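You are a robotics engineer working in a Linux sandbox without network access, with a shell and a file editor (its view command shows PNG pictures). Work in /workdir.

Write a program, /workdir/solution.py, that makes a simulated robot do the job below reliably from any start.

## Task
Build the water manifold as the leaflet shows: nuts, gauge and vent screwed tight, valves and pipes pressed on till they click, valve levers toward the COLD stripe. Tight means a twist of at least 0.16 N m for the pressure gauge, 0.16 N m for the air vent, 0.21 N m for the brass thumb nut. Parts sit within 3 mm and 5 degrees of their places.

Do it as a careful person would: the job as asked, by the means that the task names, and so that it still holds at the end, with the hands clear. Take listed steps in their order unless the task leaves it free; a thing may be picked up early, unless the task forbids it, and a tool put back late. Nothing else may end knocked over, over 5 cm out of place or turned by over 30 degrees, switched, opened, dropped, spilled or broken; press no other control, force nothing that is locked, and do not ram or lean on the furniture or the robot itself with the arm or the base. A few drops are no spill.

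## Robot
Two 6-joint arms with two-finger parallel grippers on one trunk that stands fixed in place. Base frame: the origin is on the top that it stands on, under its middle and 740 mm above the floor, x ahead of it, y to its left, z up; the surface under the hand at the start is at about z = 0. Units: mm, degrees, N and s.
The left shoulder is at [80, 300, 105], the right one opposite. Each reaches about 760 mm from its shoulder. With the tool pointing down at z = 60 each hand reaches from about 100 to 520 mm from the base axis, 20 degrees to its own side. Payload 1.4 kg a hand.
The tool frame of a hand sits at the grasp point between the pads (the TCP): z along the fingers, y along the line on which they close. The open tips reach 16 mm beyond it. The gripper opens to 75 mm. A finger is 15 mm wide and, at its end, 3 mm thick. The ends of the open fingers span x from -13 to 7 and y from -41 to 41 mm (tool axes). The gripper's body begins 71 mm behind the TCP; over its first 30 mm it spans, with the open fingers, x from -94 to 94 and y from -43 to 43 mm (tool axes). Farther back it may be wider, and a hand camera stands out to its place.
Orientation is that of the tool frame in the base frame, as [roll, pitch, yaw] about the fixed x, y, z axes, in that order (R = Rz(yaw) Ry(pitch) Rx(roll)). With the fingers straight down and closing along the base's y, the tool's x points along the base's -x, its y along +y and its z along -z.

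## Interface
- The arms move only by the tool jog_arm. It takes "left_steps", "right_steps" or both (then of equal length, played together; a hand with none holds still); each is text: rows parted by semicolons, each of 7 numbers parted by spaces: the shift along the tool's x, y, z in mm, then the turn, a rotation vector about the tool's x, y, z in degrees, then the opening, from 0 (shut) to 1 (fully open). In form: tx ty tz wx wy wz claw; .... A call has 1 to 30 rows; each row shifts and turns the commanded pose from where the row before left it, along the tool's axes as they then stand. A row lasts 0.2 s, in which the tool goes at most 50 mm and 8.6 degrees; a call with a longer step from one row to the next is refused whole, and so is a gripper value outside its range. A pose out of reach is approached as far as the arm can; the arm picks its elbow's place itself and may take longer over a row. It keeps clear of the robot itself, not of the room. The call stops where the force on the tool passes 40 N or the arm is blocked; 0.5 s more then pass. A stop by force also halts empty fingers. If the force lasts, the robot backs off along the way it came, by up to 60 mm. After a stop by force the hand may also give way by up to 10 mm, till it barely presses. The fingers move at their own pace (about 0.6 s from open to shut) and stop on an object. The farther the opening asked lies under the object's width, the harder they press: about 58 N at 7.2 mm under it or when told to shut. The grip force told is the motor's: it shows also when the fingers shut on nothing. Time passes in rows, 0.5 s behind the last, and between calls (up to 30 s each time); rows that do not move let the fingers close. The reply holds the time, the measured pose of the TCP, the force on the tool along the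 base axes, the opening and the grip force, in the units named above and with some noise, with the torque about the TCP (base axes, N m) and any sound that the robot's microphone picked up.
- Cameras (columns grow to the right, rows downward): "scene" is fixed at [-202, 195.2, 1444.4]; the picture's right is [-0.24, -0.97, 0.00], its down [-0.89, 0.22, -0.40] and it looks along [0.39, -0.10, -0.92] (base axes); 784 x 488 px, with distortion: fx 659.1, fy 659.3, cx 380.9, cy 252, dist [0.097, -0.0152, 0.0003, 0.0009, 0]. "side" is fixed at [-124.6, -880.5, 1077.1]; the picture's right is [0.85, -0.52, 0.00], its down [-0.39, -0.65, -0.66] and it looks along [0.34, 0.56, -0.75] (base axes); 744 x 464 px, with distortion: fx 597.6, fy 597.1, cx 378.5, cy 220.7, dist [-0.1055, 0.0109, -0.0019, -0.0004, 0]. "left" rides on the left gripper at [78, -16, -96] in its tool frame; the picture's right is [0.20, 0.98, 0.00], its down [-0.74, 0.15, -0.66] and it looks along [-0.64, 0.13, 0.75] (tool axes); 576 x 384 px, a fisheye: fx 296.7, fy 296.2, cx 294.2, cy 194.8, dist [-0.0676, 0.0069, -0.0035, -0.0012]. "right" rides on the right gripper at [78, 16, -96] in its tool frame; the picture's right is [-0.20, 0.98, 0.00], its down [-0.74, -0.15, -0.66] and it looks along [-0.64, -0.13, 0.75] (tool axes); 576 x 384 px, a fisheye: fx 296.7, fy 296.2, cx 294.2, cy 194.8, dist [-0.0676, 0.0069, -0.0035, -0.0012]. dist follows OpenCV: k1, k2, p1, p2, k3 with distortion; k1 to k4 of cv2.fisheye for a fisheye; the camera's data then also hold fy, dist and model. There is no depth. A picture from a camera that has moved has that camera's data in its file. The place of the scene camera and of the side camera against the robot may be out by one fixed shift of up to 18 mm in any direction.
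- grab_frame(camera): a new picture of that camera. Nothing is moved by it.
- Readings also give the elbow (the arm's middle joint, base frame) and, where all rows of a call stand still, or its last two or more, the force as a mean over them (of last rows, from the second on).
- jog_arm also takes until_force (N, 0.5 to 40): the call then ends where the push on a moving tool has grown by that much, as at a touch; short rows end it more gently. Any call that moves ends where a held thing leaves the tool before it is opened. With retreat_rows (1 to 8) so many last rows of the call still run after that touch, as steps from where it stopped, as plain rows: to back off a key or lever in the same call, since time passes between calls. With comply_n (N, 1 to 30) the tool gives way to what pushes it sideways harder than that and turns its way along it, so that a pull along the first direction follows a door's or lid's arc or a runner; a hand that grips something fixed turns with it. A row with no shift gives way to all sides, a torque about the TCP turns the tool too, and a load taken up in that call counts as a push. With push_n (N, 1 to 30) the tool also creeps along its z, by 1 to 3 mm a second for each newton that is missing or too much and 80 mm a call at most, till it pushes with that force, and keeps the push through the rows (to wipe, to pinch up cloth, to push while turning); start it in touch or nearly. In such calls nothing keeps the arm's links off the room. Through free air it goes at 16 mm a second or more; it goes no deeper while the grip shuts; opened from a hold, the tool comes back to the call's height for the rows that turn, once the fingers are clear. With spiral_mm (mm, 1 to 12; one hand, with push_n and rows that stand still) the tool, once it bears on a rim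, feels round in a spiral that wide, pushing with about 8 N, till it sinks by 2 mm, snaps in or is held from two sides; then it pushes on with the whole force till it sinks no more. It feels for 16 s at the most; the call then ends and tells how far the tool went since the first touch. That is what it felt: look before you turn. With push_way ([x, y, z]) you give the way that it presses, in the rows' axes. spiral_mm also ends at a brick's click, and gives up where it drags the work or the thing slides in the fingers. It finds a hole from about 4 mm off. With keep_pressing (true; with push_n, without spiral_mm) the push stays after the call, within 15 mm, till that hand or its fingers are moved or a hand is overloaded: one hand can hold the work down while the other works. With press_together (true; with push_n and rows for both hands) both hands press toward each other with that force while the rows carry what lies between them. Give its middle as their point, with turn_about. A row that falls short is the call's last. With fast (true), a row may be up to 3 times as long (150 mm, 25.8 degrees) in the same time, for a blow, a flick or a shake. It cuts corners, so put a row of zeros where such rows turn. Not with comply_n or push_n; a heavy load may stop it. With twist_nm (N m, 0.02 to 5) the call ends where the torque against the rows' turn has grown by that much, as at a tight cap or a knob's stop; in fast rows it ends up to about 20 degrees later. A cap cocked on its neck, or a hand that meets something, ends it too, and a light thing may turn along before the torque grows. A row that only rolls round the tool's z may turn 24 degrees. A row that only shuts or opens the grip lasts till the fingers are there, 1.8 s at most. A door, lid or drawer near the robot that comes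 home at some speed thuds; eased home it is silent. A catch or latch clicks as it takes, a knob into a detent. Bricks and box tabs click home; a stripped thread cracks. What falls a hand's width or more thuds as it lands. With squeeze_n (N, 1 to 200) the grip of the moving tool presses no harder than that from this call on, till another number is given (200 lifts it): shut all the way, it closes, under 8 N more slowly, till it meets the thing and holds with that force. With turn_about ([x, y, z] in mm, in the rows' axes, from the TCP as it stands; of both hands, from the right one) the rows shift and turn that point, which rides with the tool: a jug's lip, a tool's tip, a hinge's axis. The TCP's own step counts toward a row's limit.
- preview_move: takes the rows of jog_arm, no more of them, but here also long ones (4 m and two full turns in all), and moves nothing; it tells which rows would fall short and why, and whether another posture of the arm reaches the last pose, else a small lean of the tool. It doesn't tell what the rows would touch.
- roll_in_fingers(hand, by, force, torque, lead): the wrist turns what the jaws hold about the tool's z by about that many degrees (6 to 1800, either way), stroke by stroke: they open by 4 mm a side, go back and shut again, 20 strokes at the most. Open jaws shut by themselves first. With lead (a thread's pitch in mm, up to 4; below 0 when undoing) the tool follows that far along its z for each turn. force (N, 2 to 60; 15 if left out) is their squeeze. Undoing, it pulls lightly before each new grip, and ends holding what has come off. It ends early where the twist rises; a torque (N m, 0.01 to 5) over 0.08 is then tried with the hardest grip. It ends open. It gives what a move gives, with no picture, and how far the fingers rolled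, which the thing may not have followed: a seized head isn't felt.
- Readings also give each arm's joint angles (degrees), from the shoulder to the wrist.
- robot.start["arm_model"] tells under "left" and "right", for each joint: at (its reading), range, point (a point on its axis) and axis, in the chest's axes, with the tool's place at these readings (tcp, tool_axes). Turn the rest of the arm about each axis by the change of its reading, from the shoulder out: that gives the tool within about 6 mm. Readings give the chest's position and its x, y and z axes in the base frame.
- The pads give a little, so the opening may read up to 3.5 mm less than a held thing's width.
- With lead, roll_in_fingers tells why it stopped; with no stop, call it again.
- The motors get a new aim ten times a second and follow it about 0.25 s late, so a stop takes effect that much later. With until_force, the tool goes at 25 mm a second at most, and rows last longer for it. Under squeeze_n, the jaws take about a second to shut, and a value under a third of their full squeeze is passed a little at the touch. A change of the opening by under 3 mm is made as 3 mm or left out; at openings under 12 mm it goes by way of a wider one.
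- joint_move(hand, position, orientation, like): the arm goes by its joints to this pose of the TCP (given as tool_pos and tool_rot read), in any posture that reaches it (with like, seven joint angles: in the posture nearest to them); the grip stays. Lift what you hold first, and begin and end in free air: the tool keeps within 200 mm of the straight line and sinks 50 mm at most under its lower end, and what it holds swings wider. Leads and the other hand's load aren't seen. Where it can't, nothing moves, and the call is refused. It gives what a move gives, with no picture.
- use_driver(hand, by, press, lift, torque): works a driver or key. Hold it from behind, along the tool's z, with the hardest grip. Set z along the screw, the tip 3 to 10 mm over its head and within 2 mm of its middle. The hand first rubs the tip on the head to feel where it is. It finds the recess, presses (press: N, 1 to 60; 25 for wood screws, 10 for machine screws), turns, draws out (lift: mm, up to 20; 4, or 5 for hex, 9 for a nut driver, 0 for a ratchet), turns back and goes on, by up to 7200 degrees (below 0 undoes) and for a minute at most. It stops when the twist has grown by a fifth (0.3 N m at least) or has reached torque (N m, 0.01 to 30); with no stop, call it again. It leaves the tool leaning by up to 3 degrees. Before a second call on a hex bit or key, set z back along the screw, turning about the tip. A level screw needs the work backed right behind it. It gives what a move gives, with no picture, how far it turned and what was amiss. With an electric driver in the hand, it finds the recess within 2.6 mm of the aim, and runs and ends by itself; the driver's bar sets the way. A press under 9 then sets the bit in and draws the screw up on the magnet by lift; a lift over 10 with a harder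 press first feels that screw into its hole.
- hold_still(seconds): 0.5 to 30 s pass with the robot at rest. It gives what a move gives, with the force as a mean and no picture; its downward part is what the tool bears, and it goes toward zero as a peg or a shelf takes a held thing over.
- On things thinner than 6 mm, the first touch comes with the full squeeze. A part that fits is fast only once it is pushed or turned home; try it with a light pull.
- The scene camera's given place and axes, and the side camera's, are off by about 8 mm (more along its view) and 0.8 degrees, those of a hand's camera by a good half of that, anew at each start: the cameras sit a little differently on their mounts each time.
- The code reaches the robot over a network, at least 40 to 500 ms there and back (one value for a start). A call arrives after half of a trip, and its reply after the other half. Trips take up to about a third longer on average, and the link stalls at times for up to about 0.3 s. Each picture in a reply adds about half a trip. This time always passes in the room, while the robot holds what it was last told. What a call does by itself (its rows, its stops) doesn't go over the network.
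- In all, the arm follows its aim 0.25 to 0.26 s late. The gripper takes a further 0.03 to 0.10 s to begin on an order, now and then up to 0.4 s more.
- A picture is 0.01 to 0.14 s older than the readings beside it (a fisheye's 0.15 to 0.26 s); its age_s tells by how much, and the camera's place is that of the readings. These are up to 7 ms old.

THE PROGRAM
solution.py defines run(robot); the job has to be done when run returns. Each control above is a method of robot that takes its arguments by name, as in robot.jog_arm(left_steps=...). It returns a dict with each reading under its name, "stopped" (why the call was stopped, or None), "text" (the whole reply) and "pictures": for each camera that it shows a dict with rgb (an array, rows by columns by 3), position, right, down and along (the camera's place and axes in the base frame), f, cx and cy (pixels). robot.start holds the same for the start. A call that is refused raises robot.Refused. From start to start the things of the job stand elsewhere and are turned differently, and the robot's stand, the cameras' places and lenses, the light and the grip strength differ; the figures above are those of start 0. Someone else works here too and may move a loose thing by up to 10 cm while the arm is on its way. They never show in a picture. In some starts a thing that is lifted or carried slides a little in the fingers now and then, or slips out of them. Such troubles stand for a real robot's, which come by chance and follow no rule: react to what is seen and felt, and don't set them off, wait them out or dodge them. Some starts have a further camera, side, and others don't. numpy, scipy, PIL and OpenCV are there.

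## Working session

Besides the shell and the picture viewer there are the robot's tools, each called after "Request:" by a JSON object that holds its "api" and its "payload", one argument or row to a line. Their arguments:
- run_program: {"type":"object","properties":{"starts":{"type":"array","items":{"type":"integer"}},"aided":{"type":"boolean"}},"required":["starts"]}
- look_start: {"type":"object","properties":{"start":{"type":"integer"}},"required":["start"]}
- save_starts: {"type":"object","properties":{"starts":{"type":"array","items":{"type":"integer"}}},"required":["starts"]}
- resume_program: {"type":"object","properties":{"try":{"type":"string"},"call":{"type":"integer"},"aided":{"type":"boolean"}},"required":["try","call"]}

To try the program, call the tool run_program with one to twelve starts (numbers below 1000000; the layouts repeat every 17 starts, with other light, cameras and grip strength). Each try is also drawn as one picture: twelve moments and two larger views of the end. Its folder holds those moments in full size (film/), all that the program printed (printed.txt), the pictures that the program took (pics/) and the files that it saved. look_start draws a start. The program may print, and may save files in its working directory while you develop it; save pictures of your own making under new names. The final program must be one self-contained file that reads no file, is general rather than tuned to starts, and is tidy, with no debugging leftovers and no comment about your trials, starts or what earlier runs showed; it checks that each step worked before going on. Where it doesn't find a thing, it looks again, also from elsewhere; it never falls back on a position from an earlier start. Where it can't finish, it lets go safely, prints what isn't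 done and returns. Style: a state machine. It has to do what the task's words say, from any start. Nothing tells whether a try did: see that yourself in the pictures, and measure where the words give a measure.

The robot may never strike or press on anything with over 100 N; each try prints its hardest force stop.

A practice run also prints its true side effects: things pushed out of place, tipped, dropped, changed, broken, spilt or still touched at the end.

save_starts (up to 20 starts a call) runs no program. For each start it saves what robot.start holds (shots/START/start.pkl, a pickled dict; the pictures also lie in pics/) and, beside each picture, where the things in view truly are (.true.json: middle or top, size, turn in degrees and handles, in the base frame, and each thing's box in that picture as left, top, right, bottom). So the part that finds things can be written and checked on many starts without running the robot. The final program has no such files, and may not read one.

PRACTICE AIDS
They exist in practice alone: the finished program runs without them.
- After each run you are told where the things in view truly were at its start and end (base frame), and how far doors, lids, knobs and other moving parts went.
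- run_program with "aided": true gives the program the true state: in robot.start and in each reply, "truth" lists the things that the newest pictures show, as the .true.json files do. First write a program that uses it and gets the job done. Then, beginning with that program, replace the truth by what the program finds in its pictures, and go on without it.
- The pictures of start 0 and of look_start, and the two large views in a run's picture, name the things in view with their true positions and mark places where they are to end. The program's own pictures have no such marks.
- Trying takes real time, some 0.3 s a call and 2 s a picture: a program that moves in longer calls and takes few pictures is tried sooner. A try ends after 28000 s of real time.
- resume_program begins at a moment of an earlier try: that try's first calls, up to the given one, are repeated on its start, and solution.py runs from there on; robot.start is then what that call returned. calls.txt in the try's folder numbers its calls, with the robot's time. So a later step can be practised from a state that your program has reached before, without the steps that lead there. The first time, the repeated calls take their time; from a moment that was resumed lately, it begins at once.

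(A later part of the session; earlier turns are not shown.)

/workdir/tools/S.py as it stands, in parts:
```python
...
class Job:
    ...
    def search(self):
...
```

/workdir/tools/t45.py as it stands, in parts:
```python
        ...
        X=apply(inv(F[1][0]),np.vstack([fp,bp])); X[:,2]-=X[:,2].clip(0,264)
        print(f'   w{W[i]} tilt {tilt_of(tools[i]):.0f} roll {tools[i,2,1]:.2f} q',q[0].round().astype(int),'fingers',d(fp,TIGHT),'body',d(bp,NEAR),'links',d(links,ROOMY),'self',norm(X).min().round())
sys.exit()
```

View /workdir/v/a.png

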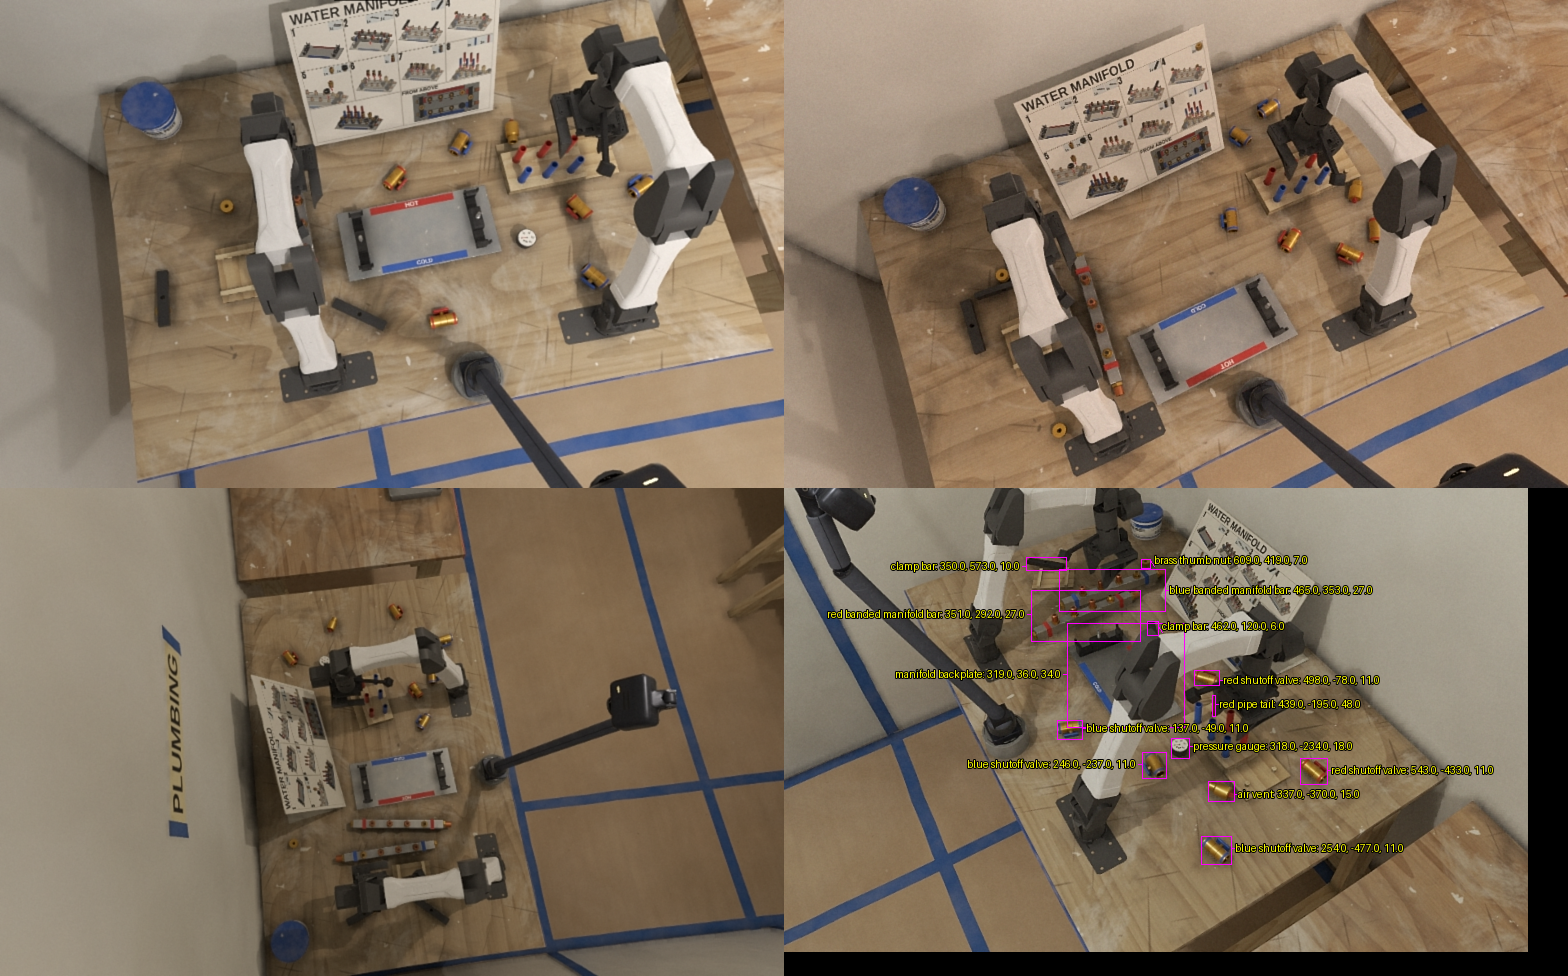

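```bash
cd /workdir/tools && cat >> t43.py <<'E'
print('----')
d=lambda F,j,g:F[:,j][:,grp==g].min(1)
for name,F in (('bad',Fb),):
    for th in ((42,48,72,72,65),(42,45,65,65,60),(38,42,60,60,55),(45,50,75,75,68)):
        def f(F): return np.any([d(F,0,g)<th[g] for g in range(5)]+[d(F,1,g)<(57,60,62,62,62)[g] for g in range(5)]+[F[:,2].min(1)<60],0)
        print(th,'caught',f(Fb).mean().round(3),'ok rejected',f(Fo).mean().round(3))
free=(Fb[:,2].min(1)>60)&(Fb[:,1].min(1)>57)
print(np.c_[np.stack([d(Fb,0,g) for g in range(5)],1),np.stack([d(Fb,1,g) for g in range(5)],1)][free][::6].round().astype(int))
E
python t43.py | sed -n '/^----/,$p' | head -50; sed -i "s/'self',norm(X).min().round())/'self',[int(x.min()) for x in (norm(X)[:len(fp)],norm(X)[len(fp):][BODY_POINTS[:,0]>10],norm(X)[len(fp):][BODY_POINTS[:,0]<=10])])/" t45.py; CASES="2:152,-291 14:135,-361 12:157,-315" TOP=400 FROM=t45.py python world.py 100 > /tmp/c.out; python - <<'E'
import re
n=0
for l in open('/tmp/c.out'):
    m=re.search(r'self \[(\d+), (\d+), (\d+)\]',l)
    if not m: print(l,end=''); n=0
    elif int(m[2])>30 and int(m[3])>45 and 'roll 0.00' in l.replace('-0.00','0.00') and n<8: print(l,end=''); n+=1
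E
```

```text
----
(42, 48, 72, 72, 65) caught 0.882 ok rejected 0.123
(42, 45, 65, 65, 60) caught 0.811 ok rejected 0.108
(38, 42, 60, 60, 55) caught 0.716 ok rejected 0.093
(45, 50, 75, 75, 68) caught 0.915 ok rejected 0.139
[[ 24  50 103  93  65  80 156 161 126 113]
 [ 46  40 100 129  59  77  78 157 165 103]
 [ 76  48 136 164  98  84 102 167 162 111]
 [ 45   5  93 113  49  67  88 149 152  96]
 [ 52 124  98  62  63  87 166 148  88  98]
 [ 34  46 114 117  61  68 123 165 141 101]
 [ 32 106 122 107  67  62 139 174 138 108]
 [ 71 152 114  67  81  86 176 150  77 101]
 [ 72  34 131 156  91  99 108 188 194 137]
 [ 58  87 134 149  93  83 118 171 162 114]
 [ 62 136 109  60  72  97 187 164  91 113]
 [ 97  24 140 179 112 132 105 202 221 159]
 [113  32 147 194 124 117  81 185 207 141]
 [ 40 113 105  76  64  83 154 157 110 105]
 [147  47 158 224 145 170  80 195 251 179]
 [ 81  28 139 163 103 104 127 200 199 148]
 [ 82   2 118 163  92 119  59 168 200 131]
 [136  47 160 213 142 157  97 205 240 173]
 [ 27  62 113 106  60  75 135 169 139 106]
 [112  36 152 193 123 147  92 203 229 163]
 [ 42 113 100  64  60  84 159 153  96 100]
 [ 61 127 104  86  80  88 162 144  97 101]
 [ 50 105  82  88  70  65 138 127 106  95]
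 [ 55 110  92  93  78  77 149 129  97  96]
 [ 49 122 112  68  68  83 169 169 105 111]
 [120  37 154 201 131 156  88 202 239 170]
 [138  42 153 214 141 179  90 204 257 187]
 [ 83  31 143 168 107  95 129 197 192 142]
 [ 69  48 123 158  91  77  98 158 165 109]
 [ 46  31 106 127  59  76  85 155 158  99]
 [ 49 104  77  81  68  71 141 126 105  98]
 [ 32  65 100 121  63  57 108 146 142  95]
 [124  39 155 205 134 152  87 200 235 167]
 [ 67   8 123 148  82  64 104 168 164 111]
 [151  50 159 228 150 182  91 203 262 190]
 [ 52 120  90  70  65  87 160 139 100 102]
 [ 34  76 112 125  67  75 107 161 157 106]
 [ 37  49 120 110  67  77 152 179 138 115]
 [ 43 116 103  73  65  85 158 154 110 108]
 [ 33 111 119  83  68  89 162 175 130 117]
 [ 46   7 102 126  58  78  73 154 164 101]
 [106  31 144 187 116 143 100 203 230 165]
 [123  36 149 200 130 157  91 201 239 171]
 [109  38 152 190 120 139  93 201 226 160]
 [ 90  24 139 172 107 106 112 195 201 144]
== 2 blue valve [ 152.3 -291.4   11. ] axis [ 0.8  0.6 -0. ] radial [ 1.   0.1 -0. ] J4 off 2.3
 down 70 reach 40 hover 39
   w56.0 tilt 12 roll -0.00 q [-24 -20 147  61  84  29] fingers 6 body -256@[102, -273, 125] links 141 self [42, 39, 55]
   w56.0 tilt 22 roll -0.00 q [-28  -8 144  62  81  23] fingers 6 body -249@[113, -289, 133] links 125 self [52, 36, 67]
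   w56.0 tilt 30 roll -0.00 q [-31   1 141  64  79  19] fingers 6 body -246@[123, -303, 136] links 108 self [61, 35, 76]
   w38.5 tilt 40 roll -0.00 q [ 26  18 132  68  97  -9] fingers 0 body -19@[237, -177, 17] links 45 self [93, 33, 113]
   w38.5 tilt 45 roll -0.00 q [ 26  23 130  70  97  -9] fingers 0 body -30@[237, -177, 6] links 32 self [94, 38, 119]
   w38.5 tilt 50 roll -0.00 q [ 26  28 128  72  97  -8] fingers -2@[242, -262, -1] body -41@[236, -177, -5] links 19 self [96, 42, 123]
   w38.5 tilt 55 roll -0.00 q [ 27  33 126  74  98  -7] fingers -10@[240, -262, -8] body -52@[235, -178, -16] links -5@[345, -162, 118] self [97, 46, 127]
   w38.5 tilt 60 roll -0.00 q [ 27  38 124  76  98  -6] fingers -16@[239, -264, -15] body -63@[232, -180, -27] links -25@[351, -158, 98] self [97, 49, 131]
== 14 blue valve [ 135.4 -361.    11. ] axis [ 0.1  1.  -0. ] radial [ 0.8 -0.6 -0. ] J4 off -2.4
 down 70 reach 42 hover 42
   w38.5 tilt 15 roll 0.00 q [-64 -11 144  62  84  32] fingers 1 body -259@[108, -320, 122] links 106 self [59, 46, 77]
   w38.5 tilt 30 roll 0.00 q [-70   5 138  66  79  24] fingers 1 body -240@[107, -330, 142] links 79 self [76, 46, 93]
   w56.0 tilt 30 roll -0.00 q [-19  10 132  69  97 -10] fingers -4@[194, -329, 22] body -234@[111, -329, 147] links 86 self [102, 36, 116]
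   w38.5 tilt 45 roll 0.00 q [-73  22 131  71  76  19] fingers 0 body -41@[103, -474, -14] links 43 self [93, 47, 110]
   w38.5 tilt 50 roll -0.00 q [ 48  11 153  61 116 -25] fingers -382@[112, -287, 0] body -388@[101, -259, -7] links 29 self [45, 42, 47]
   w38.5 tilt 55 roll -0.00 q [ 50  19 151  61 117 -21] fingers -387@[112, -288, -6] body -396@[101, -261, -15] links 15 self [48, 37, 54]
   w38.5 tilt 60 roll 0.00 q [-75  37 125  78  73  13] fingers -16@[98, -444, -15] body -56@[83, -462, -41] links 1 self [105, 52, 124]
   w38.5 tilt 60 roll -0.00 q [ 51  26 149  61 118 -18] fingers -393@[112, -290, -11] body -404@[101, -264, -22] links 1 self [52, 34, 62]
== 12 blue valve [ 156.8 -315.4   11. ] axis [ 0.8 -0.5 -0. ] radial [ 1.  -0.2 -0. ] J4 off 1.8
 down 70 reach 46 hover 46
   w56.0 tilt 15 roll 0.00 q [ 22 -20 150  60  98 -36] fingers -322@[114, -287, 59] body -254@[104, -341, 128] links 137 self [34, 52, 50]
   w56.0 tilt 30 roll 0.00 q [ 29  -2 144  61 103 -26] fingers 6 body -234@[111, -331, 147] links 109 self [50, 44, 69]
   w38.5 tilt 35 roll -0.00 q [-24  15 133  65  84   6] fingers -10@[203, -378, 17] body -9@[219, -404, 17] links 68 self [106, 36, 122]
   w38.5 tilt 40 roll -0.00 q [-24  20 130  67  84   5] fingers -15@[203, -378, 11] body -17@[219, -404, 9] links 56 self [108, 42, 127]
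   w38.5 tilt 45 roll -0.00 q [-24  25 127  70  84   5] fingers -21@[203, -378, 5] body -25@[218, -404, 1] links 55 self [109, 48, 133]
   w56.0 tilt 45 roll 0.00 q [ 33  16 139  64 107 -19] fingers 5 body -12@[250, -249, -10] links 72 self [69, 40, 87]
   w38.5 tilt 50 roll -0.00 q [-24  30 125  72  83   4] fingers -27@[217, -388, -1] body -33@[217, -403, -7] links 55 self [110, 52, 137]
   w38.5 tilt 55 roll -0.00 q [-24  35 123  74  83   3] fingers -34@[215, -387, -8] body -59@[226, -409, -33] links 40 self [111, 56, 141]
```

```bash
cd /workdir; ls; wc -l src/*; ls exp tools
```

```text
build.py
dev
exp
off
old
pics
runs
shots
solution.py
src
start0
tools
v
   125 src/01_geometry.py
   125 src/02_arm.py
   344 src/03_vision.py
   235 src/04_parts.py
   177 src/05_terrain.py
   311 src/06_hand.py
   175 src/07_recognition.py
   322 src/08_bench.py
   203 src/09_planning.py
   212 src/10_skills.py
   231 src/11_joints.py
   347 src/12_machine.py
  2807 total
exp:
b1.py
base.py
c1.py
closeups.py
e1.py
e2.py
fric.py
lab.py

tools:
S.py
all.sh
ard.py
ard2.py
calfit.py
calfit2.py
common.py
ed.py
fake.py
finger.pkl
finger.py
lg.py
parts.py
parts2.py
parts3.py
plan.py
plate.py
plate0.pkl
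plate1.pkl
plate2.py
plate3.pkl
plate3.py
reach.py
screw.sh
shape.py
stiff.py
t1.py
t10.py
t11.py
t12.py
t13.py
t14.py
t15.py
t16.py
t17.py
t18.py
t19.py
t2.py
t3.py
t30.py
t31.py
t32.py
t33.py
t34.py
t35.py
t4.py
t40.py
t41.py
t42.py
t43.py
t44.py
t45.py
t5.py
t6.py
t7.py
t8.py
t9.py
tr.py
tri.py
world.py
```

```bash
cd /workdir; cat src/01* src/02*
```

```text
"""Builds the water manifold of the leaflet with two arms and their hand cameras.

Lengths are in mm and angles in degrees. A pose is a 4 x 4 matrix. World poses refer to the
table top; "read" poses are those that the robot reports and takes, which are a little off.
"""
import contextlib
import enum
import functools
import itertools
import time
from dataclasses import dataclass, field

import cv2
import numpy as np
from scipy.spatial import ConvexHull
from scipy.spatial.transform import Rotation

cv2.setNumThreads(1)


# ---------------------------------------------------------------------------------- geometry

UP = np.array([0.0, 0.0, 1.0])


def norm(v):
    return np.linalg.norm(v, axis=-1)


def unit(v):
    v = np.asarray(v, float)
    return v / (norm(v)[..., None] + 1e-12)


def wrap(angle):
    return (angle + 180.0) % 360.0 - 180.0


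def shift(x=0.0, y=0.0, z=0.0):
    T = np.zeros(np.broadcast(x, y, z).shape + (4, 4)) + np.eye(4)
    T[..., 0, 3], T[..., 1, 3], T[..., 2, 3] = x, y, z
    return T


def turn(axis, angle):
    """The pose turned about the x, y or z axis; an array of angles gives an array of poses."""
    i, j = {"x": (1, 2), "y": (2, 0), "z": (0, 1)}[axis]
    a = np.radians(angle)
    T = np.zeros(np.shape(a) + (4, 4)) + np.eye(4)
    T[..., i, i] = T[..., j, j] = np.cos(a)
    T[..., j, i] = np.sin(a)
    T[..., i, j] = -T[..., j, i]
    return T


def twist(x):
    """The pose of a shift x[:3] and a rotation vector x[3:]."""
    T = shift(*x[:3])
    T[:3, :3] = cv2.Rodrigues(np.radians(np.asarray(x[3:], float)))[0]
    return T


def untwist(T):
    return np.r_[T[:3, 3], Rotation.from_matrix(T[:3, :3]).as_rotvec(degrees=True)]


def inv(T):
    out = np.zeros_like(T) + np.eye(4)
    out[..., :3, :3] = np.swapaxes(T[..., :3, :3], -1, -2)
    out[..., :3, 3:] = -out[..., :3, :3] @ T[..., :3, 3:]
    return out


def apply(T, points):
    """Points carried by a pose, or an array of points carried by each of many poses."""
    moved = np.asarray(points, float) @ np.swapaxes(T[..., :3, :3], -1, -2)
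    return moved + (T[:3, 3] if T.ndim == 2 else T[..., None, :3, 3])


def gap(A, B):
    """Distance and angle between two poses."""
    d = untwist(inv(A) @ B)
    return norm(d[:3]), norm(d[3:])


def angle_between(a, b):
    return np.degrees(np.arccos(np.clip((unit(a) * unit(b)).sum(-1), -1.0, 1.0)))


def heading(v):
    return np.degrees(np.arctan2(v[..., 1], v[..., 0]))


def levelled(T):
    """The pose set flat on the table."""
    return shift(*T[:2, 3]) @ turn("z", heading(T[:3, 0]))


def turned_about(point, rotvec):
    """The world motion that turns things about a point."""
    return shift(*point) @ twist(np.r_[0, 0, 0, rotvec]) @ shift(*-np.asarray(point))


def swing(a, b):
    """The shortest rotation vector that takes direction a to direction b."""
    return unit(np.cross(a, b)) * angle_between(a, b)


def grid(*axes):
    return np.array(list(itertools.product(*axes)), float)


def ring(radius, z, count, centre=(0.0, 0.0), phase=0.0):
    a = np.radians(phase + np.arange(count) * 360.0 / count)
    return np.c_[centre[0] + radius * np.cos(a), centre[1] + radius * np.sin(a), np.full(count, z)]


def thinned(points, spacing):
    """Some of the points, no two closer than the spacing, the outermost first."""
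    points = points[np.argsort(-norm(points - points.mean(0)))]
    kept = []
    while len(points):
        kept.append(points[0])
        points = points[norm(points - points[0]) > spacing]
    return np.array(kept)


# -------------------------------------------------------------------------------- kinematics

SIDE = {"left": 1, "right": -1}
LIMITS = np.array([[-148, 173], [-88, 118], [2, 175], [-88, 88], [2, 178], [-118, 118]], float)
UPPER_ARM, FOREARM, FOREARM_BEND = 264.0, np.hypot(245, 60), np.degrees(np.arctan2(60, 245))
WRIST_LINK = 73.9
TOOL = np.array([44.0, 0.0, 166.3])
MAST, BERTH = np.array([-15.0, 0.0]), 65.0
HOME = np.array([0.0, 25.0, 75.0, 81.0, 90.0, 0.0])
LINK_MASSES = ((1, 1.3, (0, 0, 130)), (2, 1.0, (-50, 0, 130)), (3, 0.45, (0, 0, 50)),
               (4, 0.4, (0, 0, 20)), (5, 0.75, (5, 0, 75)))


def shoulder(side):
    return np.array([60.0, 300.0 * side, 105.0])


def link_frames(side, q):
    """The poses of the six links and of the tool."""
    q = np.moveaxis(np.asarray(q, float), -1, 0)
    steps = (shift(*shoulder(side)) @ turn("z", -side * q[0]),
             shift(20) @ turn("y", q[1]),
             shift(z=UPPER_ARM) @ turn("y", q[2]),
             shift(-60, 0, 245) @ turn("y", q[3]),
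             shift(z=WRIST_LINK) @ turn("x", -side * (q[4] - 90)),
             turn("z", -side * q[5]),
             shift(*TOOL))
    return list(itertools.accumulate(steps, np.matmul))


def forward(side, q):
    return link_frames(side, q)[-1]


def inverse(side, T):
    """The joint angles for tool poses; NaN where they are out of reach."""
    wrist = T[..., :3, 3] - T[..., :3, :3] @ TOOL - shoulder(side)
    azimuth = heading(wrist)
    R = turn("z", -azimuth) @ T
    lean = -np.degrees(np.arcsin(np.clip(R[..., 1, 2], -1, 1)))
    pitch = np.arctan2(R[..., 0, 2], R[..., 2, 2]) % (2 * np.pi)
    roll = heading((turn("x", -lean) @ turn("y", -np.degrees(pitch)) @ R)[..., 0])
    r = norm(wrist[..., :2]) - 20 - WRIST_LINK * np.sin(pitch)
    h = wrist[..., 2] - WRIST_LINK * np.cos(pitch)
    cosine = (r * r + h * h - UPPER_ARM ** 2 - FOREARM ** 2) / (2 * UPPER_ARM * FOREARM)
    bend = np.arccos(np.where(np.abs(cosine) <= 1, cosine, np.nan))
    q2 = np.degrees(np.arctan2(r, h)
                    - np.arctan2(FOREARM * np.sin(bend), UPPER_ARM + FOREARM * np.cos(bend)))
    q3 = np.degrees(bend) + FOREARM_BEND
    return np.stack([-side * azimuth, q2, q3, np.degrees(pitch) - q2 - q3,
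                     90 - side * lean, -side * roll], -1)


def margin(q):
    """How far the joints are from their nearest limit."""
    return np.nan_to_num(np.minimum(q - LIMITS[:, 0], LIMITS[:, 1] - q).min(-1), nan=-99.0)


def joint_axes(side, frames):
    signs = (-side, 1, 1, 1, -side, -side)
    return np.array([s * F[:3, k] for F, k, s in zip(frames, (2, 1, 1, 1, 0, 2), signs)])


def jacobian(side, q, point):
    """For each joint, how a point of the tool moves (m) and turns when that joint turns by 1 rad."""
    frames = link_frames(side, q)
    axes, pivots = joint_axes(side, frames), np.array([F[:3, 3] for F in frames[:6]])
    return np.c_[np.cross(axes, (apply(frames[6], point) - pivots) / 1000), axes]


def gravity_torque(side, q):
    frames = link_frames(side, q)
    axes, pivots = joint_axes(side, frames), np.array([F[:3, 3] for F in frames[:6]])
    torque = np.zeros(6)
    for link, mass, centre in LINK_MASSES:
        arm = (apply(frames[link], centre) - pivots)[:link + 1] / 1000
        torque[:link + 1] += 9.81 * mass * (arm[:, 1] * -axes[:link + 1, 0]
                                            + arm[:, 0] * axes[:link + 1, 1])
    return torque


class Arm:
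    """An arm as it truly is: its joints' zeros, its stand and its tool's length are a little off."""

    USUAL = np.array([-0.15, 0.25, -0.2, 0, -0.2, 0.15, 0, 0.8, 1.8, 0, -0.65, -1.4])
    SPREAD = np.array([0.35, 0.6, 0.45, 2.3, 0.8, 1.8, 1.5, 1.2, 1.5, 0.4, 0.55, 0.7])
    FLEX = np.array([0, 0.02, 0.13, 0, 0, 0])
    PLAY = np.array([0.13, 0, 0, 0.14, 0.14, 0.14])

    def __init__(self, side, errors=USUAL):
        self.side, self.tip = side, shift(z=errors[11])
        self.zeros = errors[:6] + self.sag(HOME, 0.0)
        tilt = turned_about(shoulder(side), np.r_[errors[9:11], 0])
        astray = tilt @ forward(side, HOME + self.zeros) @ self.tip - forward(side, HOME)
        self.stand = shift(*(errors[6:9] * [1, side, 1] - astray[:3, 3])) @ tilt
        self.offsets, self.berth = errors[:6], BERTH

    def sag(self, q, slack):
        """How far the links lie from their motors; slack is the first joint's, from -1 to 1."""
        torque = gravity_torque(self.side, q)
        return self.FLEX * torque + self.PLAY * np.r_[slack, np.tanh(torque[1:] / 0.1)]

    def frames(self, q):
        """World poses of the links and the tool for many joint readings, good for planning."""
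        return [self.stand @ F for F in link_frames(self.side, q + self.zeros)]

    def solve(self, T):
        """Joint readings for many world poses of the tool, good for planning."""
        return inverse(self.side, inv(self.stand) @ T @ inv(self.tip)) - self.zeros

    def room(self, q):
        """How far the joints are from their nearest limit, or the wrist from meeting the forearm."""
        return np.fmin(margin(q), 92.5 - self.offsets[3] - 0.1 * q[..., 1] - q[..., 3])

    def reach(self, T):
        return self.room(self.solve(T))

    def tool(self, q, slack=0.0):
        return self.stand @ forward(self.side, q + self.offsets + self.sag(q, slack)) @ self.tip

    def exact(self, T, slack=0.0):
        q = self.solve(T)
        return q + self.zeros - self.offsets - self.sag(q, slack)
```

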